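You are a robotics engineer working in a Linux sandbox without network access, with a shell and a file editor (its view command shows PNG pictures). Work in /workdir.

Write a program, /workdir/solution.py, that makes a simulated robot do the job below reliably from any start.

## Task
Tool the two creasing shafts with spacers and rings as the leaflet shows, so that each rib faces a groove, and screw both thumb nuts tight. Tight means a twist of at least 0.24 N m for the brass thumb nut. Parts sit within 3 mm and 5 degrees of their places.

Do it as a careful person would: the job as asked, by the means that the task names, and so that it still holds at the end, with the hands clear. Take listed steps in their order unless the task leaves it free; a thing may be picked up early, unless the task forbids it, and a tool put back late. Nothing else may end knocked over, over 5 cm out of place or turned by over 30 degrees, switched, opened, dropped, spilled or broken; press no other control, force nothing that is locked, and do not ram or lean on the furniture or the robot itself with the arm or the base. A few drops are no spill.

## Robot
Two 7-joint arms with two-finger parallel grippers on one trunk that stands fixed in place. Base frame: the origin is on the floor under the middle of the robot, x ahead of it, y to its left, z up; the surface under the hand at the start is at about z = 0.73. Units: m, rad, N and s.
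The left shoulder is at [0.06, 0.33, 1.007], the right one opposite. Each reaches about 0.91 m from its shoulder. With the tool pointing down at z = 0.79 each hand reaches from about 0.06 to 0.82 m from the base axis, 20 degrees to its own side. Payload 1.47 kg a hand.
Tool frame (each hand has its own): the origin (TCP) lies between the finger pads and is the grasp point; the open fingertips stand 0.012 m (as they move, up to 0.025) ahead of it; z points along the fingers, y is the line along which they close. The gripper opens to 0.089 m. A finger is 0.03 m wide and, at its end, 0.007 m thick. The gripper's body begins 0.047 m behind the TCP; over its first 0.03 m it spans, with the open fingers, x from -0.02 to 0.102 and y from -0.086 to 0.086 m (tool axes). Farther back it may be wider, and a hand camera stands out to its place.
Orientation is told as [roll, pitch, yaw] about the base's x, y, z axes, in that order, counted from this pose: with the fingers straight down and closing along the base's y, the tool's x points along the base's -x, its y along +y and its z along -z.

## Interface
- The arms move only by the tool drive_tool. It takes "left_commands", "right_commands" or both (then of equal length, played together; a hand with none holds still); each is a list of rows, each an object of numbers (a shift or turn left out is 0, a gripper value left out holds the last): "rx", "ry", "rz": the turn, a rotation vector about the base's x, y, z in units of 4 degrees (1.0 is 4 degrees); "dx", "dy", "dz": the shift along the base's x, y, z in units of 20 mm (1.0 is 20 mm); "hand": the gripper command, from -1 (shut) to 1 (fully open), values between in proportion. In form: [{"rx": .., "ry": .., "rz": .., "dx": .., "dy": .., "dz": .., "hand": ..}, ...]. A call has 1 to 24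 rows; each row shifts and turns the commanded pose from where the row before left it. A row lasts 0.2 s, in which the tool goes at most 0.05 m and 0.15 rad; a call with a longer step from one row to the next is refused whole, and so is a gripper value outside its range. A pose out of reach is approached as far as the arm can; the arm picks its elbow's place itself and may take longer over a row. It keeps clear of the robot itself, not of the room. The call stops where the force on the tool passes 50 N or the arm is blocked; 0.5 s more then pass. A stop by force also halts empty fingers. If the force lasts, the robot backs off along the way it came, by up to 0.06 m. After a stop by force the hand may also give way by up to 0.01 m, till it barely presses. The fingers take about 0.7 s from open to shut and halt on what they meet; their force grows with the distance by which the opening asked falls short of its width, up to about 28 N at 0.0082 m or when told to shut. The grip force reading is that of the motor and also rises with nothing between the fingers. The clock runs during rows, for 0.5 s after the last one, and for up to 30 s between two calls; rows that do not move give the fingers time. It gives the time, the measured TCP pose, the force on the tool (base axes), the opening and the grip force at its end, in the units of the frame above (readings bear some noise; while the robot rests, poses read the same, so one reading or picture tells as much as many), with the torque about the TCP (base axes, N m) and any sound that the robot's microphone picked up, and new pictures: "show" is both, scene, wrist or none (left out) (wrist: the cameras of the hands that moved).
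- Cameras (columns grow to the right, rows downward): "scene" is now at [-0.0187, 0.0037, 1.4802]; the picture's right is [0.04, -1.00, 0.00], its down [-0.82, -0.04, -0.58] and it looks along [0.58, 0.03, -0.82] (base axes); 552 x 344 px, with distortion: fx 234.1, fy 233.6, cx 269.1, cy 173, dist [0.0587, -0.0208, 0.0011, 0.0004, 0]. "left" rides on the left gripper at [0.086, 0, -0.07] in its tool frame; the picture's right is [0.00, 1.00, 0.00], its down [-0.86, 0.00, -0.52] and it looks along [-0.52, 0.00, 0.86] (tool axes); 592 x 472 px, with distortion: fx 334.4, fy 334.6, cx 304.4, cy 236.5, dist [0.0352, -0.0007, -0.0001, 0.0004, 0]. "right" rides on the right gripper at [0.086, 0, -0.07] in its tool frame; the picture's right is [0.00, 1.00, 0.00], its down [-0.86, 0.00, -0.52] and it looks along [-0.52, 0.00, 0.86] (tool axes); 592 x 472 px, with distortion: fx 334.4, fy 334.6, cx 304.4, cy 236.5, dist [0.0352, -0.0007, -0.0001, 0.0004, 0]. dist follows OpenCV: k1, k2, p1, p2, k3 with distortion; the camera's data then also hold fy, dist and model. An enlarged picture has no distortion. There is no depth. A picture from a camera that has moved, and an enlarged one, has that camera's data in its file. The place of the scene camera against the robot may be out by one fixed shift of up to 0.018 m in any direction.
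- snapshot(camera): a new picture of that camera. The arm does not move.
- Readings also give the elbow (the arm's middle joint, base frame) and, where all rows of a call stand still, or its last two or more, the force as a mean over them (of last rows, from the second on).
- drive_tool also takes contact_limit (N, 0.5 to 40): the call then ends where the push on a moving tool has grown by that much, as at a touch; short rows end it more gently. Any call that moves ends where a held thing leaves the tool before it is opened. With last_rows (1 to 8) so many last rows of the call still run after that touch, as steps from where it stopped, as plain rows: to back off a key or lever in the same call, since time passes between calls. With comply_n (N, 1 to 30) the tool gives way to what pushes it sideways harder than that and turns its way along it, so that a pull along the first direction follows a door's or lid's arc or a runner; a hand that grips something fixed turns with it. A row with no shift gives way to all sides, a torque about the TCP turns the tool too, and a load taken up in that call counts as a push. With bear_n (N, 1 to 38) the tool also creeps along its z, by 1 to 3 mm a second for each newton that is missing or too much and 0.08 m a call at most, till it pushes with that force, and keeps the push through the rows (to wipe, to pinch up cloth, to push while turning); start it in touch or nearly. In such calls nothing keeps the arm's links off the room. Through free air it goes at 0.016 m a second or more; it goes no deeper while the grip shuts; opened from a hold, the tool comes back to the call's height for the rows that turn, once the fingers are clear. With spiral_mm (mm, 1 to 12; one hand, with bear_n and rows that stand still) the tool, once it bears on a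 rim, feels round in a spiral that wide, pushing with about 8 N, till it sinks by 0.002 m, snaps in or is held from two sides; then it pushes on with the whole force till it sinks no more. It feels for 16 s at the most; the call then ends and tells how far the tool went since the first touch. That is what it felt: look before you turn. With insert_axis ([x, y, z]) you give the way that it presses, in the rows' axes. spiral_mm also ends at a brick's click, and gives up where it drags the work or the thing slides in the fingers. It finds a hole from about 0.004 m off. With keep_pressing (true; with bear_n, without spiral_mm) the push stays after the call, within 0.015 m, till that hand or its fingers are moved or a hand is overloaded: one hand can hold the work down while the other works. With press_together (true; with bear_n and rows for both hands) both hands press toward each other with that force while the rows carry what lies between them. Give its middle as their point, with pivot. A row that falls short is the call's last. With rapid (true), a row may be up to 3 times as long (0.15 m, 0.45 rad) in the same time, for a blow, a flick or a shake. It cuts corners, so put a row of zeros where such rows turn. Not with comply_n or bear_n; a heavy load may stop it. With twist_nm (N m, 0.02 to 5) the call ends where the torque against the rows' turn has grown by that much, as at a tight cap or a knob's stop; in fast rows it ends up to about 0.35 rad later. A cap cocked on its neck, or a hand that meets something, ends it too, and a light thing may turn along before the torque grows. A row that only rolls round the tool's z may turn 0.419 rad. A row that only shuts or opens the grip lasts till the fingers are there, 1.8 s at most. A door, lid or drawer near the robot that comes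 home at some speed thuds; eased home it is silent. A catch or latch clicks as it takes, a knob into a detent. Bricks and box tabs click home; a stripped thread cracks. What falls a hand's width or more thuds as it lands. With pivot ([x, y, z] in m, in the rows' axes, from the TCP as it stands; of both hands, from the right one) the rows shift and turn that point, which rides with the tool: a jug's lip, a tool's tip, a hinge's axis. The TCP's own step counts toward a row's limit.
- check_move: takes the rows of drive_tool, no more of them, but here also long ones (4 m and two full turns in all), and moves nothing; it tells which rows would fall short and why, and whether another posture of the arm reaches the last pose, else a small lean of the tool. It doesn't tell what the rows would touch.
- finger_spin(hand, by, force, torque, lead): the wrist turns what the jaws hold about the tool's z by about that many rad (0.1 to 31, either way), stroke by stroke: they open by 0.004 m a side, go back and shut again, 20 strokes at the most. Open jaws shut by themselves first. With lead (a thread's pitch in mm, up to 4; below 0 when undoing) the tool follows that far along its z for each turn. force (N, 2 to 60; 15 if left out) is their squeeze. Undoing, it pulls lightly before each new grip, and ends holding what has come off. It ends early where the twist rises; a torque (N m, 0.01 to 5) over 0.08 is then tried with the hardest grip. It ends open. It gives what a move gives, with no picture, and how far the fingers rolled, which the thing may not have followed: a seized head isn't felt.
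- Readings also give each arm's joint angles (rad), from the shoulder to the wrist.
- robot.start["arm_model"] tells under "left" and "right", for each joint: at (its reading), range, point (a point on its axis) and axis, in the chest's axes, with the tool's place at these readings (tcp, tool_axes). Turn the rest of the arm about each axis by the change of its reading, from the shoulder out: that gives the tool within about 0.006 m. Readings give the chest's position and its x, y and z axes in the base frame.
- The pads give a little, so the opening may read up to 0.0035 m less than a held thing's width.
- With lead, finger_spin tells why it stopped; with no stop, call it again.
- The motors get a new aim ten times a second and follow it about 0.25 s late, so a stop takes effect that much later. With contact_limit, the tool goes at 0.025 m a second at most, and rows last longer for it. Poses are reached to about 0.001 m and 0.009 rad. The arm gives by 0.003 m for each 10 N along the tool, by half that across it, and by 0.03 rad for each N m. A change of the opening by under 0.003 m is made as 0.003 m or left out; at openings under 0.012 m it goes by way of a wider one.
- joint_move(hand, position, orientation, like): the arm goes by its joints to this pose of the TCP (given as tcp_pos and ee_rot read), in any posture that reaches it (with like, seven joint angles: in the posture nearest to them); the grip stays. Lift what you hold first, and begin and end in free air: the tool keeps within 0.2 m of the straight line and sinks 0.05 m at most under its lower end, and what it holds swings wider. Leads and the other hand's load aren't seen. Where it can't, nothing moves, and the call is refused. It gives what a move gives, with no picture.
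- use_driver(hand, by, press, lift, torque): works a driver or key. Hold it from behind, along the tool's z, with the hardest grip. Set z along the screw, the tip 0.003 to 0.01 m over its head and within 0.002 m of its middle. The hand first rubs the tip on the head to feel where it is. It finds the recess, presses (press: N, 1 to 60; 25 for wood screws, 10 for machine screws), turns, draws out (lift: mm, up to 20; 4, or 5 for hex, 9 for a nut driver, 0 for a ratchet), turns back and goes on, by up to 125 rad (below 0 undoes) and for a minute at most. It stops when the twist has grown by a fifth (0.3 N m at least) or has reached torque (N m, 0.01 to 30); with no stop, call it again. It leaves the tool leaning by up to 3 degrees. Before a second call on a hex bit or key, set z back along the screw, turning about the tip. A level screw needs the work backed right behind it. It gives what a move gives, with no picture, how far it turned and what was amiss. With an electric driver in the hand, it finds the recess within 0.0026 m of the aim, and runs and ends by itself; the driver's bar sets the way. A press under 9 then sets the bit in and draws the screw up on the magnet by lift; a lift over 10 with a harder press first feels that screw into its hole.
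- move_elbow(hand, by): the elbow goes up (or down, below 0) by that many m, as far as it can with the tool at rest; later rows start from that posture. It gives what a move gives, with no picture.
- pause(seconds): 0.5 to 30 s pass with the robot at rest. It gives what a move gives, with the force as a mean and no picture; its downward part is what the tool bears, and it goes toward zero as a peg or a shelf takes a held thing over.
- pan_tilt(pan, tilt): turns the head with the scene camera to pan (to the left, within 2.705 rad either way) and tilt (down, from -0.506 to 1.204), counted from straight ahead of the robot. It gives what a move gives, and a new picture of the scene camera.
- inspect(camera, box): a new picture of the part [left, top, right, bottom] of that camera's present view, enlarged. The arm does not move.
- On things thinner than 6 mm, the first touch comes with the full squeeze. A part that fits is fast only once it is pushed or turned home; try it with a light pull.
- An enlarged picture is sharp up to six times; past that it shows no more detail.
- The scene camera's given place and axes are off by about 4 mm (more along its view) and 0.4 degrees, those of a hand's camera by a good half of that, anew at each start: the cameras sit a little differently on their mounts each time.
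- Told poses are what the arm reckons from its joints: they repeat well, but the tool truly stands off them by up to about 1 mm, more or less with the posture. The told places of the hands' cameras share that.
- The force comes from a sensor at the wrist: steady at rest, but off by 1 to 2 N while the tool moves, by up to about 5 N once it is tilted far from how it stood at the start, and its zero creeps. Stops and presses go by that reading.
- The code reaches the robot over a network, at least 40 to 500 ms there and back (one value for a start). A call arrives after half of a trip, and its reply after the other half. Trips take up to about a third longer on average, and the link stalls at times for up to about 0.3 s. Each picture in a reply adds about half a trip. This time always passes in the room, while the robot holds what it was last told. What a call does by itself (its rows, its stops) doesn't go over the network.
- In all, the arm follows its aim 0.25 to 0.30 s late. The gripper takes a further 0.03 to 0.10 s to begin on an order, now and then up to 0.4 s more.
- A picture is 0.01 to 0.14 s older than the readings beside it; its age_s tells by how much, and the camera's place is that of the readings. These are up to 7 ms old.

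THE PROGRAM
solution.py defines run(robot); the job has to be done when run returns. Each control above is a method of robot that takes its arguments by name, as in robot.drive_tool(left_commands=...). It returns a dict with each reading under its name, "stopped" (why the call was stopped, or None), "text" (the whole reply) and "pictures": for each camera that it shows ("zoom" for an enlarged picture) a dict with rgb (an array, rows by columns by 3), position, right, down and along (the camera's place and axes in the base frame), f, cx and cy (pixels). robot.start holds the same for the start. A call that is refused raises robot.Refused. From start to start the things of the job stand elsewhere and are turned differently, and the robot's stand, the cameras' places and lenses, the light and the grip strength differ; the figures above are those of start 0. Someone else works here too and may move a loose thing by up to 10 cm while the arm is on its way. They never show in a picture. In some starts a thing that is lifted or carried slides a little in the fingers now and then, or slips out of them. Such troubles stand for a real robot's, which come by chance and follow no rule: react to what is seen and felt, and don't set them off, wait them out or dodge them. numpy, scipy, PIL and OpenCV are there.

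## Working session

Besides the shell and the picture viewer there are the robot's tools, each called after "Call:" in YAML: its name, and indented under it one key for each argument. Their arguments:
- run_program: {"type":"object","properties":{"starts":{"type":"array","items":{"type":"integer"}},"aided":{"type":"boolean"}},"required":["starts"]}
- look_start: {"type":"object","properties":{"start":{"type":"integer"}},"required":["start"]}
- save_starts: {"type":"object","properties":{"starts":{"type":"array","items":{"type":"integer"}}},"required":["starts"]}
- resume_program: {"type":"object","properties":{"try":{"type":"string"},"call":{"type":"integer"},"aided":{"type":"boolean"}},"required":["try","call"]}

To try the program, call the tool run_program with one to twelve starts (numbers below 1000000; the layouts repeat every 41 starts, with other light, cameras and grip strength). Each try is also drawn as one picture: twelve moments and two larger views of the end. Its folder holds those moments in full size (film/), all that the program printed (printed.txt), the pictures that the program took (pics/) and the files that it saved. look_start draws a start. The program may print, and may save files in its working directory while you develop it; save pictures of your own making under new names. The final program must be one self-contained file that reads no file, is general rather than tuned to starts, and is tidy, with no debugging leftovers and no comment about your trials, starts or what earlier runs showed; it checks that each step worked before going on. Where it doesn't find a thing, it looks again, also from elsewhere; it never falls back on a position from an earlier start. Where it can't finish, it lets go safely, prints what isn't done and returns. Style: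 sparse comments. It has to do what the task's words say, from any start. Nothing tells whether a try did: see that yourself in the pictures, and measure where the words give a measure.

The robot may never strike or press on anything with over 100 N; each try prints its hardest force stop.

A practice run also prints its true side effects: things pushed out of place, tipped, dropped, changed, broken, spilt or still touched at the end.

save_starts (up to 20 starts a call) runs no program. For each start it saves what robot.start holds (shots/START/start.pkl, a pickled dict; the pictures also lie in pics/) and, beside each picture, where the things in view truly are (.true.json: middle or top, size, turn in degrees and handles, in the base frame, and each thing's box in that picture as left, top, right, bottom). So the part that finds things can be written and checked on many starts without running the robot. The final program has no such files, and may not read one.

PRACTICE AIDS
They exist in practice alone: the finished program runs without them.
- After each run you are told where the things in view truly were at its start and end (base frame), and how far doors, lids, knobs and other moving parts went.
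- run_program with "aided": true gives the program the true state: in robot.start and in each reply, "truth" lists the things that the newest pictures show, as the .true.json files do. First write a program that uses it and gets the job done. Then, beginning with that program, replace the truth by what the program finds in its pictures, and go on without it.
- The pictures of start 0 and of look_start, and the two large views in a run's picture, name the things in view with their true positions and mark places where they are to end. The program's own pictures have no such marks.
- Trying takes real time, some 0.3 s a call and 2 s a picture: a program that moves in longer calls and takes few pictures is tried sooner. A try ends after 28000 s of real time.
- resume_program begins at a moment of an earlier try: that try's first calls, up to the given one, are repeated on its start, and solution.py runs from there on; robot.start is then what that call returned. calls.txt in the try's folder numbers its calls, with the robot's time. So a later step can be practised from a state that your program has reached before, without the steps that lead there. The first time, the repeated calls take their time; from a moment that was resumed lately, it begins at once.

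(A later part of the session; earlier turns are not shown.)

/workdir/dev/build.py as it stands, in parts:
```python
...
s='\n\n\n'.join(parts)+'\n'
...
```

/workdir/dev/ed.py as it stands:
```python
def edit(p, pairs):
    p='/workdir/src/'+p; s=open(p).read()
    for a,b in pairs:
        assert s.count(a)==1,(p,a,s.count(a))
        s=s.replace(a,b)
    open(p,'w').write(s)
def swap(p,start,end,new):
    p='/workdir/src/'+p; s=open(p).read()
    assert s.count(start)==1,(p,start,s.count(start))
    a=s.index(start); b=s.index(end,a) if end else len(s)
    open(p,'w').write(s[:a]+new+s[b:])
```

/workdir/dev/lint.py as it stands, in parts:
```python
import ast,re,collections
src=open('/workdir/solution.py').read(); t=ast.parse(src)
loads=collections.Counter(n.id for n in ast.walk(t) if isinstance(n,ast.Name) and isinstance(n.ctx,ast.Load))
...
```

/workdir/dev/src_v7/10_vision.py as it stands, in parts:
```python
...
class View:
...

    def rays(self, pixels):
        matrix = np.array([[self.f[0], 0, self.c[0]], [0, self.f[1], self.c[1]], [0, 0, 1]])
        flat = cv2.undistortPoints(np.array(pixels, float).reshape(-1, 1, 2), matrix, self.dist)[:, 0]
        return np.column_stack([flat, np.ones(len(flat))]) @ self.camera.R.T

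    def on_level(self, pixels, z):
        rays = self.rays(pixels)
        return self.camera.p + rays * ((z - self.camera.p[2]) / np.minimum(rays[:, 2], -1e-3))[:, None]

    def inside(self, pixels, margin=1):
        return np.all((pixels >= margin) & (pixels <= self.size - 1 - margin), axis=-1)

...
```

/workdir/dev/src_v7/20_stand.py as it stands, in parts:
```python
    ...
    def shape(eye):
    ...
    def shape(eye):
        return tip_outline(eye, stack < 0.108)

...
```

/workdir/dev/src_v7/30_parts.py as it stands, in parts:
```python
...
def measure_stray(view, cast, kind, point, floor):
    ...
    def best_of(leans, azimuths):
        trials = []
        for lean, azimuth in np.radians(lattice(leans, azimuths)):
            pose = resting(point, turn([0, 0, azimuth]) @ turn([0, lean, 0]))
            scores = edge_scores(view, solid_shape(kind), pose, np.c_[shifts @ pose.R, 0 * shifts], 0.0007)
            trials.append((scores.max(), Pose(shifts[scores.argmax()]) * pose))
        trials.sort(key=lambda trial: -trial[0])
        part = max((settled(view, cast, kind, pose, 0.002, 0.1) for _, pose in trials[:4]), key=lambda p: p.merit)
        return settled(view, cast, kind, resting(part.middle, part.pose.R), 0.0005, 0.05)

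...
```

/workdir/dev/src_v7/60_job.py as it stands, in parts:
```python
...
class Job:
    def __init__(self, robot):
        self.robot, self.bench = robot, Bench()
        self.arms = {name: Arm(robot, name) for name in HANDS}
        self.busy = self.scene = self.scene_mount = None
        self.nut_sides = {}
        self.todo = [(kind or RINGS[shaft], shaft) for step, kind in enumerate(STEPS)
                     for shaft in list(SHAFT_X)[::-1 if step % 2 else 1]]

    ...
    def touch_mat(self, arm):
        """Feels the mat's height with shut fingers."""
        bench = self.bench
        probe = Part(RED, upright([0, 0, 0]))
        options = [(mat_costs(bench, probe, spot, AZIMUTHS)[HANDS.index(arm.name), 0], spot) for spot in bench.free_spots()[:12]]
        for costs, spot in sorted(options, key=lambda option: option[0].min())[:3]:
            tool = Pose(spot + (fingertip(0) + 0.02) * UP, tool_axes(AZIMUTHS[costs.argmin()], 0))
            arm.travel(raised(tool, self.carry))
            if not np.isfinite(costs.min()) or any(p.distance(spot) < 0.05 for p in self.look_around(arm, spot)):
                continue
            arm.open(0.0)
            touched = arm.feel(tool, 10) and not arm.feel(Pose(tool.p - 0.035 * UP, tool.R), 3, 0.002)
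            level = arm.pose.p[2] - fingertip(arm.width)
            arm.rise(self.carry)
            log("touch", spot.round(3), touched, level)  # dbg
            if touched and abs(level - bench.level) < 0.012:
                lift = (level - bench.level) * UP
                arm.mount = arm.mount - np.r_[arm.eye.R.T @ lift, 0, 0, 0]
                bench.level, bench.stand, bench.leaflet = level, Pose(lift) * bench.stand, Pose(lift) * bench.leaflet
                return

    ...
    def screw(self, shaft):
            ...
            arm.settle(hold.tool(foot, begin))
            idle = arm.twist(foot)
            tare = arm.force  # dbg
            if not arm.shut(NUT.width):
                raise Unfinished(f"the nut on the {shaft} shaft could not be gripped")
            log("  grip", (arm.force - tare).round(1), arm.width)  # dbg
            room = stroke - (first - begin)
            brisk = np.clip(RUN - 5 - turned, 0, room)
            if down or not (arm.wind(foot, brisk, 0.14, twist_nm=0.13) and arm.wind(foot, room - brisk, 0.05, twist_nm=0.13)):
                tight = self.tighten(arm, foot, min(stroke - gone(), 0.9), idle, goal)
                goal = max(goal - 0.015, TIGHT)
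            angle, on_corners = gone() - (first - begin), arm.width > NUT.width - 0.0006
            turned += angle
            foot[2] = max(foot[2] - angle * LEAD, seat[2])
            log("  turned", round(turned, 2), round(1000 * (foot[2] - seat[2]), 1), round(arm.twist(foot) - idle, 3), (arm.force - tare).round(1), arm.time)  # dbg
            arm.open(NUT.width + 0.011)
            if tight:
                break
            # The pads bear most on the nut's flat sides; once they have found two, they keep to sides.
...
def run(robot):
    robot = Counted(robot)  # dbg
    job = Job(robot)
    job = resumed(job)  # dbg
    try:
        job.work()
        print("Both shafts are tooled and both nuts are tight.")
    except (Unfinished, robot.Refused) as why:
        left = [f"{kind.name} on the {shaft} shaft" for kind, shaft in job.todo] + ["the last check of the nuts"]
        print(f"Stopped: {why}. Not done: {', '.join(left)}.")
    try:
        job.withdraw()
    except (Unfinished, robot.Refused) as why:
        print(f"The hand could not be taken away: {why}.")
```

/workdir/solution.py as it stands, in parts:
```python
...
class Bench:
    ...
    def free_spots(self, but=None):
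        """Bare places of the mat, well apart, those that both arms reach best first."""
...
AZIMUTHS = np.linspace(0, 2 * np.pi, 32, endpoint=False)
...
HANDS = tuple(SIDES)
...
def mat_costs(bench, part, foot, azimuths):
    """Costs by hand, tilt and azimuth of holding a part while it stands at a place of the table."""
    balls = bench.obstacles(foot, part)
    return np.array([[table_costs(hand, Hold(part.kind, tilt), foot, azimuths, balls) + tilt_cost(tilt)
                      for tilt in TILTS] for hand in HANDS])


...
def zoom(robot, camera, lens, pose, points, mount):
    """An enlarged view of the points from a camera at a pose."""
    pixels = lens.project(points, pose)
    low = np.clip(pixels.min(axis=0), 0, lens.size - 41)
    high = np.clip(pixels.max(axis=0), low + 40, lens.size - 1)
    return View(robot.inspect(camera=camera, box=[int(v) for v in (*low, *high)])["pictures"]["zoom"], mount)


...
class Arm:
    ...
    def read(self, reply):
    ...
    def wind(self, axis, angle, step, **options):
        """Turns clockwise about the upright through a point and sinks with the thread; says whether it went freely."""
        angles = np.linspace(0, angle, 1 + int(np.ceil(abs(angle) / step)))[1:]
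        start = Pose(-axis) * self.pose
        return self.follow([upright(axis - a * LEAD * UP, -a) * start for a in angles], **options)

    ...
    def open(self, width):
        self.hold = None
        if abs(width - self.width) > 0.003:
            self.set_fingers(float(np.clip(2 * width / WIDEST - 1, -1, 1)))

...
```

```bash
cd /workdir/dev; sed -n '1481p;1809p' ../solution.py; python3 - <<'E'
from ed import *
import re
swap('10_vision.py',"    def on_level(","    def inside(","")
swap('10_vision.py',"    def rays(","    def inside(","") if open('/workdir/solution.py').read().count('.rays(')==1 else None
p='/workdir/src/30_parts.py'; s=open(p).read(); s=s.replace('trials','guesses').replace('lambda trial: -trial[0]','lambda guess: -guess[0]'); open(p,'w').write(s)
edit('60_job.py',[("self.busy = self.scene = self.scene_mount = None","self.busy = self.overview = self.scene = self.scene_mount = None"),
("""        options = [(mat_costs(bench, probe, spot, AZIMUTHS)[HANDS.index(arm.name), 0], spot) for spot in bench.free_spots()[:12]]
""","""        options = [(mat_costs(bench, probe, spot, AZIMUTHS)[HANDS.index(arm.name), 0], spot)
                   for spot in bench.free_spots()[:12]]
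"""),
("""            if down or not (arm.wind(foot, brisk, 0.14, twist_nm=0.13) and arm.wind(foot, room - brisk, 0.05, twist_nm=0.13)):
""","""            if down or not (arm.wind(foot, brisk, 0.14, twist_nm=0.13)
                            and arm.wind(foot, room - brisk, 0.05, twist_nm=0.13)):
"""),
("""    except (Unfinished, robot.Refused) as why:
        left =""","""    except Exception as why:  # whatever the fault, the hands still have to let go and leave
        left ="""),
("""    except (Unfinished, robot.Refused) as why:
        print(f"The hand""","""    except (Unfinished, robot.Refused) as why:
        print(f"The hand""")])
E
cd ..; python3 dev/build.py final; python3 dev/lint.py; sed -n '1340,1372p' solution.py; tail -48 solution.py
```

```text
        options = [(mat_costs(bench, probe, spot, AZIMUTHS)[HANDS.index(arm.name), 0], spot) for spot in bench.free_spots()[:12]]
            if down or not (arm.wind(foot, brisk, 0.14, twist_nm=0.13) and arm.wind(foot, room - brisk, 0.05, twist_nm=0.13)):
1862 lines
unused local sheet_shape eye
220 logs = np.log(rgb + 4.0)
471 signal = np.median(chroma(rgb)[..., 0] if kind is RIB else np.log(rgb.mean(2) + 20), axis=1)
536 alike = ramp(np.linalg.norm(np.log((edge + 10) / (around + 10)), axis=-1), 0.7, 0.35)
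654 bright = np.log(view.soft.min(axis=2) + 10)
        return Pose(point, tool_axes(heading(point - SHOULDERS[self.name]) - 1.5 * SIDES[self.name], 0))

    def picture(self):
        return self.robot.snapshot(camera=self.name)["pictures"][self.name]

    def look(self, points):
        return zoom(self.robot, self.name, self.lens, self.pose * self.eye, points, self.mount)


# The leaflet's steps; None stands for the ring that belongs on the shaft.
STEPS = (RED, None, GREEN, None, BLUE, None, RED, NUT)
RINGS = {"rib": RIB, "groove": GROOVE}
HEAD_POSES = ((0.0, 0.92), (0.25, 0.8), (-0.25, 0.8), (0.0, 1.1))
# A nut's thread takes at MOUTH below the shaft's tip; it sinks by LEAD a radian and is down after about RUN radians.
MOUTH, RUN = 0.0095, 38.0
NUT_SIDE = 2 * np.pi / 12
# The twist that is aimed at, and the least reading that is sure to be over 0.24 N m.
FIRM, TIGHT = 0.35, 0.28


class Job:
    def __init__(self, robot):
        self.robot, self.bench = robot, Bench()
        self.arms = {name: Arm(robot, name) for name in HANDS}
        self.busy = self.overview = self.scene = self.scene_mount = None
        self.nut_sides = {}
        self.todo = [(kind or RINGS[shaft], shaft) for step, kind in enumerate(STEPS)
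                     for shaft in list(SHAFT_X)[::-1 if step % 2 else 1]]

    @property
    def carry(self):
        return self.bench.level + CARRY

            arm.follow([hold.tool(foot, azimuth) for azimuth in back], rapid=True)
        else:
            raise Unfinished(f"the nut on the {shaft} shaft does not get tight")
        self.nut_sides[shaft] = arm.pose.yaw
        arm.move(Pose(arm.pose.p + 0.035 * UP, arm.pose.R))
        seen = self.on_shaft(arm, NUT, np.r_[foot[:2], seat[2] + NUT.height])
        arm.rise(self.carry)
        if seen is None:
            raise Unfinished(f"the nut on the {shaft} shaft is tight but not down on the spacer")
        return turned

    def work(self):
        self.prepare()
        while self.todo:
            kind, shaft = self.todo[0]
            self.add(kind, shaft)
            if kind is NUT:
                self.screw(shaft)
            self.bench.stacks[shaft] += kind.height
            self.todo.pop(0)
        # A stack can settle under its nut, so the nuts are tried in turn until they hardly go on.
        for count, shaft in enumerate(list(self.nut_sides) * 3):
            if self.screw(shaft) < 0.15 and count:
                break

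    def withdraw(self):
        """Lets go of what is held and takes the hands away."""
        if self.busy:
            arm = self.arms[self.busy]
            if not arm.hold:
                arm.open(max(arm.width, NUT.width + 0.012))
            with contextlib.suppress(Lost):
                self.set_aside(arm)
        self.park()


def run(robot):
    job = Job(robot)
    try:
        job.work()
        print("Both shafts are tooled and both nuts are tight.")
    except Exception as why:  # whatever the fault, the hands still have to let go and leave
        left = [f"{kind.name} on the {shaft} shaft" for kind, shaft in job.todo] + ["the last check of the nuts"]
        print(f"Stopped: {why}. Not done: {', '.join(left)}.")
    try:
        job.withdraw()
    except (Unfinished, robot.Refused) as why:
        print(f"The hand could not be taken away: {why}.")
```

```bash
cd /workdir; cp solution.py dev/final_v7.py; python3 - <<'E'
import glob,cv2,json
fs=sorted(glob.glob('/workdir/runs/00[1-7]_*/pics/*zoom.png'))
print(len(fs)); print(fs[:12])
E
ls pics | head
```

```text
26
['/workdir/runs/004_start0/pics/001_zoom.png', '/workdir/runs/004_start0/pics/002_zoom.png', '/workdir/runs/004_start0/pics/003_zoom.png', '/workdir/runs/004_start0/pics/004_zoom.png', '/workdir/runs/004_start0/pics/005_zoom.png', '/workdir/runs/004_start0/pics/006_zoom.png', '/workdir/runs/005_start0/pics/004_zoom.png', '/workdir/runs/005_start0/pics/005_zoom.png', '/workdir/runs/005_start0/pics/006_zoom.png', '/workdir/runs/005_start0/pics/007_zoom.png', '/workdir/runs/005_start0/pics/008_zoom.png', '/workdir/runs/005_start0/pics/009_zoom.png']
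a.png
```

```bash
cd /workdir; python3 - <<'E'
import glob,cv2,numpy as np
fs=sorted(glob.glob('/workdir/runs/004_start0/pics/*zoom.png'))
ims=[cv2.imread(f) for f in fs]
print([i.shape for i in ims])
ims=[cv2.resize(i,(int(i.shape[1]*400/i.shape[0]),400)) for i in ims]
W=max(sum(i.shape[1] for i in ims[:3]),sum(i.shape[1] for i in ims[3:]))
rows=[np.hstack(r) for r in (ims[:3],ims[3:])]
rows=[cv2.copyMakeBorder(r,0,0,0,W-r.shape[1],cv2.BORDER_CONSTANT) for r in rows]
cv2.imwrite('/tmp/a.png',np.vstack(rows))
E
```

```text
[(347, 552, 3), (347, 552, 3), (476, 592, 3), (476, 592, 3), (476, 592, 3), (476, 592, 3)]
```

View /tmp/a.png

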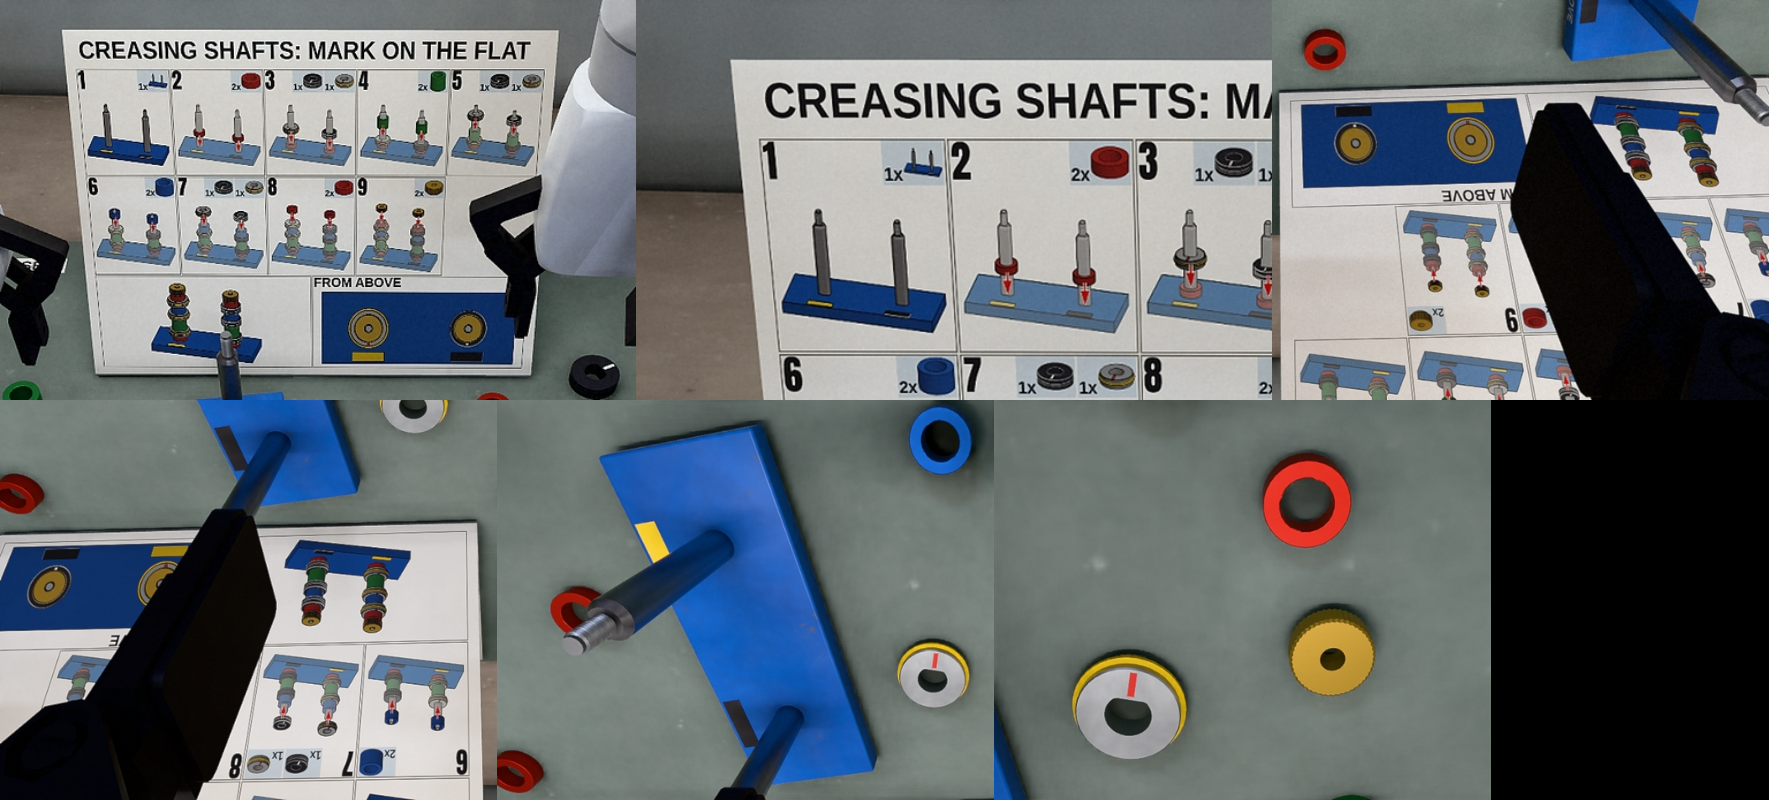

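```bash
cd /workdir; cmp solution.py dev/final_v7.py; ls runs | sed 's/.*start//' | sort -n | uniq | tr '\n' ' '
```

```text
0 1 2 5 8 10 11 14 16 17 18 20 21 22 26 29 31 33 35 36 39 43 46 58 61 69 72 74 80 82 83 85 86 88 89 91 92 94 95 97 98 100 101 102 103 122 128 133 136 142 148 155 157 166 167 168 170 171 173 181 183 192 224 328 329 336 339 342 348 350 351 352 354 355 367 
```

Call:
run_program:
  starts: [422,425,426,428,431,439,440,441,443,445,446,447]

```text
start 422: the program ran to its end; ended at 1108 s after 651 calls; force stops 0; side effects: none; picture: runs/039_start422/film.png
truly, at the start (base frame, m): creasing shaft stand middle [0.626, 0.129, 0.813], turned -97.0 degrees; red spacer middle [0.686, 0.329, 0.742], turned -129.0 degrees; rib ring middle [0.462, 0.279, 0.743], turned 76.0 degrees; green spacer middle [0.55, 0.508, 0.751], turned 132.0 degrees; rib ring middle [0.683, 0.413, 0.743], turned 11.0 degrees; blue spacer middle [0.413, 0.453, 0.746], turned -133.0 degrees; rib ring middle [0.391, 0.371, 0.743], turned 85.0 degrees; red spacer middle [0.501, 0.445, 0.742], turned 16.0 degrees; red spacer middle [0.434, -0.176, 0.742], turned 145.0 degrees; groove ring middle [0.7, -0.15, 0.743], turned 93.0 degrees; green spacer middle [0.696, -0.056, 0.751], turned 139.0 degrees; groove ring middle [0.402, 0.013, 0.743], turned 54.0 degrees; blue spacer middle [0.522, -0.254, 0.746], turned -52.0 degrees; groove ring middle [0.513, 0.114, 0.743], turned -1.0 degrees; red spacer middle [0.448, 0.117, 0.742], turned 49.0 degrees; brass thumb nut middle [0.579, 0.318, 0.744], turned -39.0 degrees
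truly, at the end (base frame, m): creasing shaft stand middle [0.626, 0.129, 0.813], turned -97.0 degrees; red spacer middle [0.619, 0.068, 0.866], turned -137.0 degrees; rib ring middle [0.634, 0.191, 0.775], turned -98.0 degrees; green spacer middle [0.634, 0.191, 0.797], turned 121.0 degrees; rib ring middle [0.633, 0.191, 0.819], turned -97.0 degrees; blue spacer middle [0.633, 0.191, 0.836], turned -136.0 degrees; rib ring middle [0.634, 0.191, 0.853], turned -97.0 degrees; red spacer middle [0.619, 0.068, 0.762], turned 28.0 degrees; red spacer middle [0.634, 0.191, 0.762], turned 157.0 degrees; groove ring middle [0.619, 0.068, 0.853], turned -98.0 degrees; green spacer middle [0.619, 0.068, 0.797], turned 177.0 degrees; groove ring middle [0.619, 0.068, 0.775], turned -97.0 degrees; blue spacer middle [0.619, 0.068, 0.836], turned -56.0 degrees; groove ring middle [0.619, 0.068, 0.819], turned -99.0 degrees; red spacer middle [0.634, 0.191, 0.865], turned 46.0 degrees; brass thumb nut middle [0.619, 0.068, 0.879], turned -44.0 degrees
Both shafts are tooled and both nuts are tight.

start 425: the program ran to its end; ended at 1105 s after 643 calls; force stops 0; side effects: none; picture: runs/039_start425/film.png
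truly, at the start (base frame, m): creasing shaft stand middle [0.571, -0.017, 0.813], turned 179.0 degrees; red spacer middle [0.694, 0.218, 0.742], turned -126.0 degrees; rib ring middle [0.627, 0.073, 0.743], turned 90.0 degrees; green spacer middle [0.365, 0.169, 0.751], turned -62.0 degrees; rib ring middle [0.638, 0.31, 0.743], turned -102.0 degrees; blue spacer middle [0.493, 0.326, 0.746], turned -158.0 degrees; rib ring middle [0.366, 0.287, 0.743], turned -59.0 degrees; red spacer middle [0.474, 0.225, 0.742], turned 33.0 degrees; red spacer middle [0.393, -0.07, 0.742], turned 139.0 degrees; groove ring middle [0.609, -0.342, 0.743], turned -100.0 degrees; green spacer middle [0.441, -0.16, 0.751], turned 28.0 degrees; groove ring middle [0.568, -0.109, 0.743], turned -32.0 degrees; blue spacer middle [0.527, -0.39, 0.746], turned -90.0 degrees; groove ring middle [0.418, -0.38, 0.743], turned -167.0 degrees; red spacer middle [0.485, -0.259, 0.742], turned -18.0 degrees; brass thumb nut middle [0.595, 0.138, 0.744], turned -60.0 degrees
truly, at the end (base frame, m): creasing shaft stand middle [0.571, -0.017, 0.813], turned 179.0 degrees; red spacer middle [0.509, -0.017, 0.866], turned -129.0 degrees; rib ring middle [0.633, -0.017, 0.775], turned -180.0 degrees; green spacer middle [0.509, -0.017, 0.797], turned -59.0 degrees; rib ring middle [0.633, -0.018, 0.853], turned 180.0 degrees; blue spacer middle [0.509, -0.017, 0.836], turned -159.0 degrees; rib ring middle [0.633, -0.017, 0.819], turned -179.0 degrees; red spacer middle [0.633, -0.018, 0.866], turned -36.0 degrees; groove ring middle [0.509, -0.017, 0.853], turned 180.0 degrees; green spacer middle [0.633, -0.017, 0.797], turned 31.0 degrees; groove ring middle [0.509, -0.017, 0.775], turned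 178.0 degrees; blue spacer middle [0.633, -0.018, 0.836], turned -90.0 degrees; groove ring middle [0.509, -0.016, 0.819], turned -178.0 degrees; brass thumb nut middle [0.509, -0.017, 0.879], turned -80.0 degrees; brass thumb nut middle [0.633, -0.018, 0.879], turned -31.0 degrees; folded red t-shirt middle [0.531, -0.575, 0.761], turned -89.0 degrees
Both shafts are tooled and both nuts are tight.

start 426: the program ran to its end; ended at 1066 s after 637 calls; force stops 0; side effects: none; picture: runs/039_start426/film.png
truly, at the start (base frame, m): creasing shaft stand middle [0.542, -0.05, 0.813], turned -90.0 degrees; red spacer middle [0.596, 0.116, 0.742], turned 107.0 degrees; rib ring middle [0.504, 0.324, 0.743], turned -69.0 degrees; green spacer middle [0.394, 0.33, 0.751], turned -163.0 degrees; rib ring middle [0.686, 0.231, 0.743], turned -154.0 degrees; blue spacer middle [0.426, 0.163, 0.746], turned -177.0 degrees; rib ring middle [0.457, 0.223, 0.743], turned 6.0 degrees; red spacer middle [0.547, 0.246, 0.742], turned -5.0 degrees; red spacer middle [0.415, -0.112, 0.742], turned -27.0 degrees; groove ring middle [0.617, -0.214, 0.743], turned -22.0 degrees; green spacer middle [0.386, -0.372, 0.751], turned 89.0 degrees; groove ring middle [0.399, -0.217, 0.743], turned -166.0 degrees; blue spacer middle [0.636, -0.406, 0.746], turned -45.0 degrees; groove ring middle [0.519, -0.259, 0.743], turned 87.0 degrees; red spacer middle [0.458, 0.017, 0.742], turned 42.0 degrees; brass thumb nut middle [0.596, 0.326, 0.744], turned -63.0 degrees
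truly, at the end (base frame, m): creasing shaft stand middle [0.542, -0.05, 0.813], turned -90.0 degrees; red spacer middle [0.542, 0.012, 0.866], turned 103.0 degrees; rib ring middle [0.542, 0.012, 0.819], turned -90.0 degrees; green spacer middle [0.542, -0.112, 0.797], turned -159.0 degrees; rib ring middle [0.542, 0.012, 0.853], turned -89.0 degrees; blue spacer middle [0.542, 0.012, 0.836], turned 179.0 degrees; rib ring middle [0.542, 0.012, 0.775], turned -89.0 degrees; red spacer middle [0.542, -0.112, 0.866], turned 23.0 degrees; red spacer middle [0.542, -0.112, 0.762], turned -45.0 degrees; groove ring middle [0.542, -0.112, 0.853], turned -90.0 degrees; green spacer middle [0.542, 0.012, 0.797], turned 87.0 degrees; groove ring middle [0.542, -0.112, 0.819], turned -89.0 degrees; blue spacer middle [0.542, -0.112, 0.836], turned -47.0 degrees; groove ring middle [0.542, -0.112, 0.775], turned -89.0 degrees; brass thumb nut middle [0.542, -0.112, 0.879], turned -65.0 degrees; brass thumb nut middle [0.542, 0.012, 0.879], turned 62.0 degrees
Both shafts are tooled and both nuts are tight.

start 428: the program ran to its end; ended at 1226 s after 734 calls; force stops 0; side effects: none; picture: runs/039_start428/film.png
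truly, at the start (base frame, m): creasing shaft stand middle [0.398, -0.036, 0.813], turned 157.0 degrees; red spacer middle [0.559, 0.124, 0.742], turned 127.0 degrees; rib ring middle [0.408, 0.186, 0.743], turned -32.0 degrees; green spacer middle [0.441, 0.281, 0.751], turned 0.0 degrees; rib ring middle [0.482, 0.145, 0.743], turned 100.0 degrees; blue spacer middle [0.5, 0.295, 0.746], turned -19.0 degrees; rib ring middle [0.592, 0.218, 0.743], turned -51.0 degrees; red spacer middle [0.249, 0.174, 0.742], turned -68.0 degrees; red spacer middle [0.45, -0.197, 0.742], turned 119.0 degrees; groove ring middle [0.537, -0.347, 0.743], turned -68.0 degrees; green spacer middle [0.394, -0.383, 0.751], turned -65.0 degrees; groove ring middle [0.315, -0.233, 0.743], turned 140.0 degrees; blue spacer middle [0.274, -0.392, 0.746], turned 39.0 degrees; groove ring middle [0.428, -0.307, 0.743], turned -129.0 degrees; red spacer middle [0.566, -0.21, 0.742], turned 49.0 degrees; brass thumb nut middle [0.281, 0.313, 0.744], turned 175.0 degrees
truly, at the end (base frame, m): creasing shaft stand middle [0.398, -0.036, 0.813], turned 157.0 degrees; rib ring middle [0.455, -0.06, 0.819], turned 157.0 degrees; green spacer middle [0.341, -0.012, 0.797], turned -1.0 degrees; rib ring middle [0.456, -0.06, 0.775], turned 155.0 degrees; rib ring middle [0.455, -0.06, 0.853], turned 158.0 degrees; red spacer middle [0.455, -0.06, 0.866], turned -78.0 degrees; groove ring middle [0.341, -0.012, 0.853], turned 157.0 degrees; green spacer middle [0.455, -0.06, 0.797], turned -64.0 degrees; groove ring middle [0.341, -0.012, 0.775], turned 158.0 degrees; blue spacer middle [0.455, -0.06, 0.836], turned 33.0 degrees; groove ring middle [0.341, -0.012, 0.819], turned 157.0 degrees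; red spacer middle [0.341, -0.013, 0.866], turned 42.0 degrees; brass thumb nut middle [0.455, -0.06, 0.879], turned -163.0 degrees; brass thumb nut middle [0.341, -0.013, 0.879], turned -44.0 degrees; folded red t-shirt middle [0.431, -0.575, 0.761], turned -89.0 degrees; folded red t-shirt middle [0.43, -0.583, 0.74], turned -91.0 degrees
Both shafts are tooled and both nuts are tight.

start 431: the program ran to its end; ended at 1183 s after 671 calls; force stops 0; side effects: none; picture: runs/039_start431/film.png
truly, at the start (base frame, m): creasing shaft stand middle [0.661, 0.06, 0.813], turned -88.0 degrees; red spacer middle [0.486, 0.232, 0.742], turned 22.0 degrees; rib ring middle [0.694, 0.324, 0.743], turned -3.0 degrees; green spacer middle [0.501, 0.423, 0.751], turned 52.0 degrees; rib ring middle [0.756, 0.208, 0.743], turned -156.0 degrees; blue spacer middle [0.488, 0.361, 0.746], turned 138.0 degrees; rib ring middle [0.601, 0.329, 0.743], turned 11.0 degrees; red spacer middle [0.798, 0.35, 0.742], turned 98.0 degrees; red spacer middle [0.528, 0.113, 0.742], turned 84.0 degrees; groove ring middle [0.527, -0.23, 0.743], turned 176.0 degrees; green spacer middle [0.791, -0.124, 0.751], turned 36.0 degrees; groove ring middle [0.551, 0.004, 0.743], turned 176.0 degrees; blue spacer middle [0.624, -0.295, 0.746], turned -117.0 degrees; groove ring middle [0.791, -0.202, 0.743], turned 47.0 degrees; red spacer middle [0.672, -0.127, 0.742], turned -175.0 degrees; brass thumb nut middle [0.724, 0.454, 0.744], turned -96.0 degrees
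truly, at the end (base frame, m): creasing shaft stand middle [0.661, 0.06, 0.813], turned -89.0 degrees; red spacer middle [0.662, -0.003, 0.762], turned -47.0 degrees; rib ring middle [0.659, 0.121, 0.819], turned -91.0 degrees; green spacer middle [0.659, 0.122, 0.797], turned 50.0 degrees; rib ring middle [0.659, 0.121, 0.853], turned -88.0 degrees; blue spacer middle [0.659, 0.122, 0.836], turned 137.0 degrees; rib ring middle [0.66, 0.122, 0.775], turned -89.0 degrees; red spacer middle [0.659, 0.122, 0.866], turned 97.0 degrees; red spacer middle [0.66, 0.122, 0.762], turned 95.0 degrees; groove ring middle [0.663, -0.003, 0.819], turned -89.0 degrees; green spacer middle [0.663, -0.003, 0.797], turned 41.0 degrees; groove ring middle [0.663, -0.002, 0.775], turned -89.0 degrees; blue spacer middle [0.663, -0.002, 0.836], turned -115.0 degrees; groove ring middle [0.662, -0.002, 0.853], turned -89.0 degrees; red spacer middle [0.662, -0.002, 0.866], turned -177.0 degrees; brass thumb nut middle [0.659, 0.122, 0.879], turned -123.0 degrees
Both shafts are tooled and both nuts are tight.

start 439: the program ran to its end; ended at 1141 s after 649 calls; force stops 0; side effects: none; picture: runs/039_start439/film.png
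truly, at the start (base frame, m): creasing shaft stand middle [0.463, -0.168, 0.813], turned -4.0 degrees; red spacer middle [0.406, 0.059, 0.742], turned 133.0 degrees; rib ring middle [0.552, 0.282, 0.743], turned -84.0 degrees; green spacer middle [0.654, 0.16, 0.751], turned 115.0 degrees; rib ring middle [0.575, 0.07, 0.743], turned 4.0 degrees; blue spacer middle [0.508, 0.087, 0.746], turned 133.0 degrees; rib ring middle [0.441, 0.297, 0.743], turned 27.0 degrees; red spacer middle [0.573, 0.198, 0.742], turned 53.0 degrees; red spacer middle [0.576, -0.067, 0.742], turned -43.0 degrees; groove ring middle [0.651, -0.382, 0.743], turned -45.0 degrees; green spacer middle [0.325, -0.399, 0.751], turned 99.0 degrees; groove ring middle [0.438, -0.07, 0.743], turned 170.0 degrees; blue spacer middle [0.382, -0.452, 0.746], turned -164.0 degrees; groove ring middle [0.51, -0.42, 0.743], turned 12.0 degrees; red spacer middle [0.393, -0.285, 0.742], turned 130.0 degrees; brass thumb nut middle [0.434, 0.161, 0.744], turned -148.0 degrees
truly, at the end (base frame, m): creasing shaft stand middle [0.463, -0.168, 0.813], turned -4.0 degrees; rib ring middle [0.401, -0.164, 0.819], turned -3.0 degrees; green spacer middle [0.525, -0.172, 0.797], turned 123.0 degrees; rib ring middle [0.401, -0.164, 0.775], turned -3.0 degrees; blue spacer middle [0.401, -0.165, 0.836], turned 135.0 degrees; rib ring middle [0.401, -0.165, 0.853], turned -3.0 degrees; red spacer middle [0.525, -0.172, 0.866], turned 51.0 degrees; red spacer middle [0.401, -0.164, 0.866], turned -45.0 degrees; groove ring middle [0.525, -0.172, 0.853], turned -3.0 degrees; green spacer middle [0.401, -0.165, 0.797], turned 91.0 degrees; groove ring middle [0.525, -0.172, 0.819], turned -3.0 degrees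; blue spacer middle [0.525, -0.172, 0.836], turned -158.0 degrees; groove ring middle [0.525, -0.173, 0.775], turned -5.0 degrees; red spacer middle [0.525, -0.172, 0.762], turned 126.0 degrees; brass thumb nut middle [0.525, -0.172, 0.879], turned -170.0 degrees; brass thumb nut middle [0.401, -0.164, 0.88], turned 91.0 degrees
Both shafts are tooled and both nuts are tight.

start 440: the program ran to its end; ended at 1162 s after 681 calls; force stops 0; side effects: none; picture: runs/039_start440/film.png
truly, at the start (base frame, m): creasing shaft stand middle [0.621, -0.099, 0.813], turned -105.0 degrees; red spacer middle [0.731, 0.201, 0.742], turned -84.0 degrees; rib ring middle [0.419, 0.158, 0.743], turned -48.0 degrees; green spacer middle [0.499, 0.046, 0.751], turned 8.0 degrees; rib ring middle [0.624, 0.152, 0.743], turned -100.0 degrees; blue spacer middle [0.577, 0.09, 0.746], turned -91.0 degrees; rib ring middle [0.583, 0.282, 0.743], turned -152.0 degrees; red spacer middle [0.515, 0.158, 0.742], turned -50.0 degrees; red spacer middle [0.61, -0.376, 0.742], turned -154.0 degrees; groove ring middle [0.701, -0.4, 0.743], turned 111.0 degrees; green spacer middle [0.454, -0.156, 0.751], turned -52.0 degrees; groove ring middle [0.449, -0.24, 0.743], turned 97.0 degrees; blue spacer middle [0.627, -0.449, 0.746], turned -85.0 degrees; groove ring middle [0.459, -0.374, 0.743], turned -46.0 degrees; red spacer middle [0.483, -0.036, 0.742], turned 108.0 degrees; brass thumb nut middle [0.653, 0.246, 0.744], turned -175.0 degrees
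truly, at the end (base frame, m): creasing shaft stand middle [0.621, -0.098, 0.813], turned -105.0 degrees; red spacer middle [0.637, -0.039, 0.866], turned -58.0 degrees; rib ring middle [0.637, -0.038, 0.775], turned -106.0 degrees; green spacer middle [0.637, -0.039, 0.797], turned 5.0 degrees; rib ring middle [0.637, -0.038, 0.819], turned -104.0 degrees; blue spacer middle [0.637, -0.038, 0.836], turned -13.0 degrees; rib ring middle [0.637, -0.039, 0.853], turned -105.0 degrees; red spacer middle [0.604, -0.158, 0.866], turned -160.0 degrees; groove ring middle [0.605, -0.158, 0.819], turned -107.0 degrees; green spacer middle [0.604, -0.158, 0.797], turned -58.0 degrees; groove ring middle [0.604, -0.158, 0.775], turned -105.0 degrees; blue spacer middle [0.605, -0.159, 0.836], turned -86.0 degrees; groove ring middle [0.605, -0.158, 0.853], turned -105.0 degrees; brass thumb nut middle [0.637, -0.039, 0.879], turned 171.0 degrees; brass thumb nut middle [0.604, -0.158, 0.879], turned 23.0 degrees; folded red t-shirt middle [0.581, -0.625, 0.761], turned -89.0 degrees
Both shafts are tooled and both nuts are tight.

start 441: the program ran to its end; ended at 1245 s after 642 calls; force stops 0; side effects: none; picture: runs/039_start441/film.png
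truly, at the start (base frame, m): creasing shaft stand middle [0.622, -0.058, 0.813], turned -166.0 degrees; red spacer middle [0.614, 0.324, 0.742], turned 97.0 degrees; rib ring middle [0.754, 0.074, 0.743], turned 60.0 degrees; green spacer middle [0.57, 0.07, 0.751], turned 90.0 degrees; rib ring middle [0.802, 0.247, 0.743], turned 114.0 degrees; blue spacer middle [0.615, 0.227, 0.746], turned 134.0 degrees; rib ring middle [0.691, 0.284, 0.743], turned -147.0 degrees; red spacer middle [0.527, 0.135, 0.742], turned 29.0 degrees; red spacer middle [0.653, -0.192, 0.742], turned 120.0 degrees; groove ring middle [0.697, -0.356, 0.743], turned -121.0 degrees; green spacer middle [0.513, -0.3, 0.751], turned 5.0 degrees; groove ring middle [0.636, -0.276, 0.743], turned -179.0 degrees; blue spacer middle [0.637, -0.43, 0.746], turned 137.0 degrees; groove ring middle [0.481, -0.377, 0.743], turned -174.0 degrees; red spacer middle [0.801, -0.317, 0.742], turned -154.0 degrees; brass thumb nut middle [0.485, 0.272, 0.744], turned -121.0 degrees
truly, at the end (base frame, m): creasing shaft stand middle [0.622, -0.058, 0.813], turned -166.0 degrees; red spacer middle [0.562, -0.073, 0.866], turned 95.0 degrees; rib ring middle [0.682, -0.043, 0.853], turned -167.0 degrees; green spacer middle [0.682, -0.043, 0.797], turned 90.0 degrees; rib ring middle [0.682, -0.043, 0.819], turned -166.0 degrees; blue spacer middle [0.562, -0.073, 0.836], turned 132.0 degrees; rib ring middle [0.682, -0.043, 0.775], turned -167.0 degrees; red spacer middle [0.682, -0.043, 0.762], turned 22.0 degrees; groove ring middle [0.562, -0.073, 0.819], turned -166.0 degrees; green spacer middle [0.562, -0.074, 0.797], turned 8.0 degrees; groove ring middle [0.561, -0.073, 0.775], turned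 -164.0 degrees; blue spacer middle [0.682, -0.043, 0.836], turned 136.0 degrees; groove ring middle [0.561, -0.073, 0.853], turned -166.0 degrees; red spacer middle [0.682, -0.043, 0.866], turned -159.0 degrees; brass thumb nut middle [0.562, -0.073, 0.879], turned -126.0 degrees; brass thumb nut middle [0.682, -0.043, 0.879], turned -20.0 degrees
Both shafts are tooled and both nuts are tight.

start 443: the program ran to its end; ended at 1121 s after 645 calls; force stops 0; side effects: none; picture: runs/039_start443/film.png
truly, at the start (base frame, m): creasing shaft stand middle [0.595, 0.05, 0.813], turned -61.0 degrees; red spacer middle [0.462, 0.195, 0.742], turned 170.0 degrees; rib ring middle [0.441, 0.261, 0.743], turned 50.0 degrees; green spacer middle [0.674, 0.386, 0.751], turned 71.0 degrees; rib ring middle [0.533, 0.318, 0.743], turned 55.0 degrees; blue spacer middle [0.375, 0.407, 0.746], turned -155.0 degrees; rib ring middle [0.537, 0.422, 0.743], turned 145.0 degrees; red spacer middle [0.69, 0.31, 0.742], turned -51.0 degrees; red spacer middle [0.382, -0.26, 0.742], turned -56.0 degrees; groove ring middle [0.454, -0.232, 0.743], turned 119.0 degrees; green spacer middle [0.671, -0.289, 0.751], turned 103.0 degrees; groove ring middle [0.441, -0.037, 0.743], turned 74.0 degrees; blue spacer middle [0.424, -0.321, 0.746], turned -41.0 degrees; groove ring middle [0.665, -0.125, 0.743], turned 170.0 degrees; red spacer middle [0.443, 0.095, 0.742], turned -43.0 degrees; brass thumb nut middle [0.375, 0.31, 0.744], turned 179.0 degrees
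truly, at the end (base frame, m): creasing shaft stand middle [0.595, 0.05, 0.813], turned -61.0 degrees; red spacer middle [0.625, -0.004, 0.762], turned -175.0 degrees; rib ring middle [0.565, 0.105, 0.775], turned -61.0 degrees; green spacer middle [0.566, 0.105, 0.797], turned 67.0 degrees; rib ring middle [0.565, 0.104, 0.819], turned -63.0 degrees; blue spacer middle [0.565, 0.104, 0.836], turned -156.0 degrees; rib ring middle [0.565, 0.104, 0.853], turned -61.0 degrees; red spacer middle [0.624, -0.004, 0.866], turned -123.0 degrees; red spacer middle [0.565, 0.105, 0.865], turned -58.0 degrees; groove ring middle [0.625, -0.005, 0.819], turned -60.0 degrees; green spacer middle [0.625, -0.004, 0.797], turned 110.0 degrees; groove ring middle [0.624, -0.004, 0.775], turned -61.0 degrees; blue spacer middle [0.625, -0.004, 0.836], turned -43.0 degrees; groove ring middle [0.625, -0.005, 0.853], turned -61.0 degrees; red spacer middle [0.565, 0.105, 0.762], turned -54.0 degrees; brass thumb nut middle [0.565, 0.105, 0.879], turned 124.0 degrees
Both shafts are tooled and both nuts are tight.

start 445: the program ran to its end; ended at 1437 s after 666 calls; force stops 0; side effects: none; picture: runs/039_start445/film.png
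truly, at the start (base frame, m): creasing shaft stand middle [0.573, -0.06, 0.813], turned 100.0 degrees; red spacer middle [0.463, 0.347, 0.742], turned 123.0 degrees; rib ring middle [0.744, 0.289, 0.743], turned 42.0 degrees; green spacer middle [0.526, 0.268, 0.751], turned 110.0 degrees; rib ring middle [0.691, 0.128, 0.743], turned -91.0 degrees; blue spacer middle [0.771, 0.117, 0.746], turned 114.0 degrees; rib ring middle [0.6, 0.213, 0.743], turned 95.0 degrees; red spacer middle [0.597, 0.15, 0.742], turned 76.0 degrees; red spacer middle [0.485, -0.386, 0.742], turned -172.0 degrees; groove ring middle [0.754, -0.309, 0.743], turned 29.0 degrees; green spacer middle [0.769, -0.134, 0.751], turned -82.0 degrees; groove ring middle [0.757, -0.045, 0.743], turned 176.0 degrees; blue spacer middle [0.615, -0.395, 0.746], turned 81.0 degrees; groove ring middle [0.757, -0.388, 0.743], turned 123.0 degrees; red spacer middle [0.722, 0.031, 0.742], turned 87.0 degrees; brass thumb nut middle [0.65, 0.275, 0.744], turned -9.0 degrees
truly, at the end (base frame, m): creasing shaft stand middle [0.573, -0.06, 0.813], turned 100.0 degrees; red spacer middle [0.584, -0.121, 0.866], turned 107.0 degrees; rib ring middle [0.584, -0.121, 0.853], turned 101.0 degrees; green spacer middle [0.584, -0.121, 0.797], turned 79.0 degrees; rib ring middle [0.584, -0.121, 0.775], turned 101.0 degrees; rib ring middle [0.584, -0.121, 0.819], turned 101.0 degrees; red spacer middle [0.584, -0.121, 0.762], turned -162.0 degrees; groove ring middle [0.562, 0.001, 0.775], turned 102.0 degrees; green spacer middle [0.561, 0.001, 0.797], turned -79.0 degrees; groove ring middle [0.562, 0.001, 0.853], turned 99.0 degrees; blue spacer middle [0.584, -0.121, 0.836], turned 78.0 degrees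; groove ring middle [0.562, 0.001, 0.819], turned 102.0 degrees; red spacer middle [0.562, 0.001, 0.866], turned 81.0 degrees; brass thumb nut middle [0.562, 0.001, 0.88], turned -7.0 degrees; brass thumb nut middle [0.584, -0.121, 0.88], turned 18.0 degrees
Both shafts are tooled and both nuts are tight.

start 446: the program ran to its end; ended at 1323 s after 646 calls; force stops 0; side effects: none; picture: runs/039_start446/film.png
truly, at the start (base frame, m): creasing shaft stand middle [0.564, 0.01, 0.813], turned -53.0 degrees; red spacer middle [0.596, 0.385, 0.742], turned 92.0 degrees; rib ring middle [0.393, 0.224, 0.743], turned 84.0 degrees; green spacer middle [0.516, 0.393, 0.751], turned -29.0 degrees; rib ring middle [0.549, 0.238, 0.743], turned -22.0 degrees; blue spacer middle [0.688, 0.298, 0.746], turned 30.0 degrees; rib ring middle [0.653, 0.224, 0.743], turned 23.0 degrees; red spacer middle [0.619, 0.318, 0.742], turned -177.0 degrees; red spacer middle [0.384, 0.053, 0.742], turned -88.0 degrees; groove ring middle [0.678, -0.317, 0.743], turned -145.0 degrees; green spacer middle [0.412, -0.057, 0.751], turned -47.0 degrees; groove ring middle [0.381, -0.28, 0.743], turned 18.0 degrees; blue spacer middle [0.597, -0.348, 0.746], turned 85.0 degrees; groove ring middle [0.419, -0.191, 0.743], turned -70.0 degrees; red spacer middle [0.623, -0.228, 0.742], turned 2.0 degrees; brass thumb nut middle [0.404, 0.326, 0.744], turned -168.0 degrees
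truly, at the end (base frame, m): creasing shaft stand middle [0.564, 0.01, 0.813], turned -53.0 degrees; red spacer middle [0.527, 0.059, 0.866], turned 92.0 degrees; rib ring middle [0.527, 0.059, 0.819], turned -52.0 degrees; green spacer middle [0.602, -0.039, 0.797], turned -20.0 degrees; rib ring middle [0.526, 0.059, 0.775], turned -52.0 degrees; blue spacer middle [0.527, 0.06, 0.836], turned 29.0 degrees; rib ring middle [0.526, 0.06, 0.853], turned -52.0 degrees; red spacer middle [0.602, -0.039, 0.762], turned 171.0 degrees; red spacer middle [0.527, 0.06, 0.762], turned -84.0 degrees; groove ring middle [0.602, -0.039, 0.853], turned -54.0 degrees; green spacer middle [0.526, 0.06, 0.797], turned -44.0 degrees; groove ring middle [0.601, -0.039, 0.819], turned -53.0 degrees; blue spacer middle [0.602, -0.04, 0.836], turned 83.0 degrees; groove ring middle [0.602, -0.039, 0.775], turned -51.0 degrees; red spacer middle [0.602, -0.039, 0.866], turned 0.0 degrees; brass thumb nut middle [0.527, 0.059, 0.879], turned -175.0 degrees
Both shafts are tooled and both nuts are tight.

start 447: the program ran to its end; ended at 1166 s after 666 calls; force stops 0; side effects: none; picture: runs/039_start447/film.png
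truly, at the start (base frame, m): creasing shaft stand middle [0.5, 0.011, 0.813], turned 136.0 degrees; red spacer middle [0.657, 0.343, 0.742], turned -43.0 degrees; rib ring middle [0.528, 0.241, 0.743], turned 128.0 degrees; green spacer middle [0.389, 0.261, 0.751], turned 94.0 degrees; rib ring middle [0.689, 0.269, 0.743], turned -91.0 degrees; blue spacer middle [0.571, 0.171, 0.746], turned 141.0 degrees; rib ring middle [0.468, 0.317, 0.743], turned 92.0 degrees; red spacer middle [0.425, 0.395, 0.742], turned -86.0 degrees; red spacer middle [0.458, -0.268, 0.742], turned -176.0 degrees; groove ring middle [0.678, 0.058, 0.743], turned 147.0 degrees; green spacer middle [0.725, -0.27, 0.751], turned -44.0 degrees; groove ring middle [0.564, -0.319, 0.743], turned -163.0 degrees; blue spacer middle [0.476, -0.356, 0.746], turned -60.0 degrees; groove ring middle [0.578, -0.229, 0.743], turned 171.0 degrees; red spacer middle [0.639, -0.149, 0.742], turned 147.0 degrees; brass thumb nut middle [0.664, 0.196, 0.744], turned 59.0 degrees
truly, at the end (base frame, m): creasing shaft stand middle [0.5, 0.011, 0.813], turned 136.0 degrees; rib ring middle [0.544, -0.032, 0.775], turned 135.0 degrees; green spacer middle [0.544, -0.032, 0.797], turned 89.0 degrees; rib ring middle [0.544, -0.032, 0.853], turned 137.0 degrees; blue spacer middle [0.545, -0.032, 0.836], turned 141.0 degrees; rib ring middle [0.544, -0.032, 0.819], turned 135.0 degrees; red spacer middle [0.456, 0.055, 0.866], turned -180.0 degrees; groove ring middle [0.456, 0.055, 0.775], turned 137.0 degrees; green spacer middle [0.455, 0.055, 0.797], turned -44.0 degrees; groove ring middle [0.456, 0.055, 0.853], turned 134.0 degrees; blue spacer middle [0.456, 0.055, 0.836], turned -63.0 degrees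; groove ring middle [0.456, 0.054, 0.819], turned 134.0 degrees; red spacer middle [0.544, -0.032, 0.866], turned 147.0 degrees; brass thumb nut middle [0.544, -0.032, 0.879], turned 60.0 degrees; brass thumb nut middle [0.456, 0.055, 0.879], turned 4.0 degrees; folded red t-shirt middle [0.531, -0.525, 0.761], turned -89.0 degrees
Both shafts are tooled and both nuts are tight.
```

```bash
cd /workdir; cmp solution.py runs/039_start422/solution.py && echo same; ls runs/039_start422 runs/039_start422/film; head -c 600 runs/039_start422/calls.txt; for d in runs/039_*; do echo $d $(grep -c -i -E "left the|leaves|slip|thud|crack" $d/calls.txt) "$(cat $d/printed.txt | tr '\n' '|')"; done; python3 -c "
import cv2; print(cv2.imread('/workdir/runs/039_start422/film.png').shape)"
```

```text
same
runs/039_start422:
calls.txt
film
film.png
pics
printed.txt
solution.py

runs/039_start422/film:
00_0s.png
01_34s.png
02_86s.png
03_126s.png
04_183s.png
05_256s.png
06_401s.png
07_558s.png
08_688s.png
09_804s.png
10_996s.png
11_1108s.png
1 3.3 s joint_move
2 6.1 s joint_move
3 7.3 s pan_tilt
4 8.4 s inspect
5 13.3 s drive_tool
6 13.3 s snapshot
7 16.5 s drive_tool
8 16.6 s snapshot
9 20.5 s drive_tool
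10 20.6 s snapshot
11 23.7 s drive_tool
12 23.8 s snapshot
13 31.4 s drive_tool
14 33.5 s joint_move
15 33.5 s snapshot
16 33.7 s inspect
17 34.9 s inspect
18 36.5 s inspect
19 38.0 s inspect
20 38.9 s inspect
21 39.2 s inspect
22 45.8 s drive_tool
23 49.3 s joint_move
24 49.4 s inspect
25 51.2 s drive_tool
26 58.9 s drive_tool
27 61.8 s drive_tool
28 63.9 s drive_tool
29 65.8 s drive_tool
30 67.2 s drive_tool
31 67.3 s inspect
3runs/039_start422 0 Both shafts are tooled and both nuts are tight.|
runs/039_start425 0 Both shafts are tooled and both nuts are tight.|
runs/039_start426 0 Both shafts are tooled and both nuts are tight.|
runs/039_start428 0 Both shafts are tooled and both nuts are tight.|
runs/039_start431 0 Both shafts are tooled and both nuts are tight.|
runs/039_start439 0 Both shafts are tooled and both nuts are tight.|
runs/039_start440 0 Both shafts are tooled and both nuts are tight.|
runs/039_start441 0 Both shafts are tooled and both nuts are tight.|
runs/039_start443 0 Both shafts are tooled and both nuts are tight.|
runs/039_start445 0 Both shafts are tooled and both nuts are tight.|
runs/039_start446 0 Both shafts are tooled and both nuts are tight.|
runs/039_start447 0 Both shafts are tooled and both nuts are tight.|
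(1000, 1280, 3)
```

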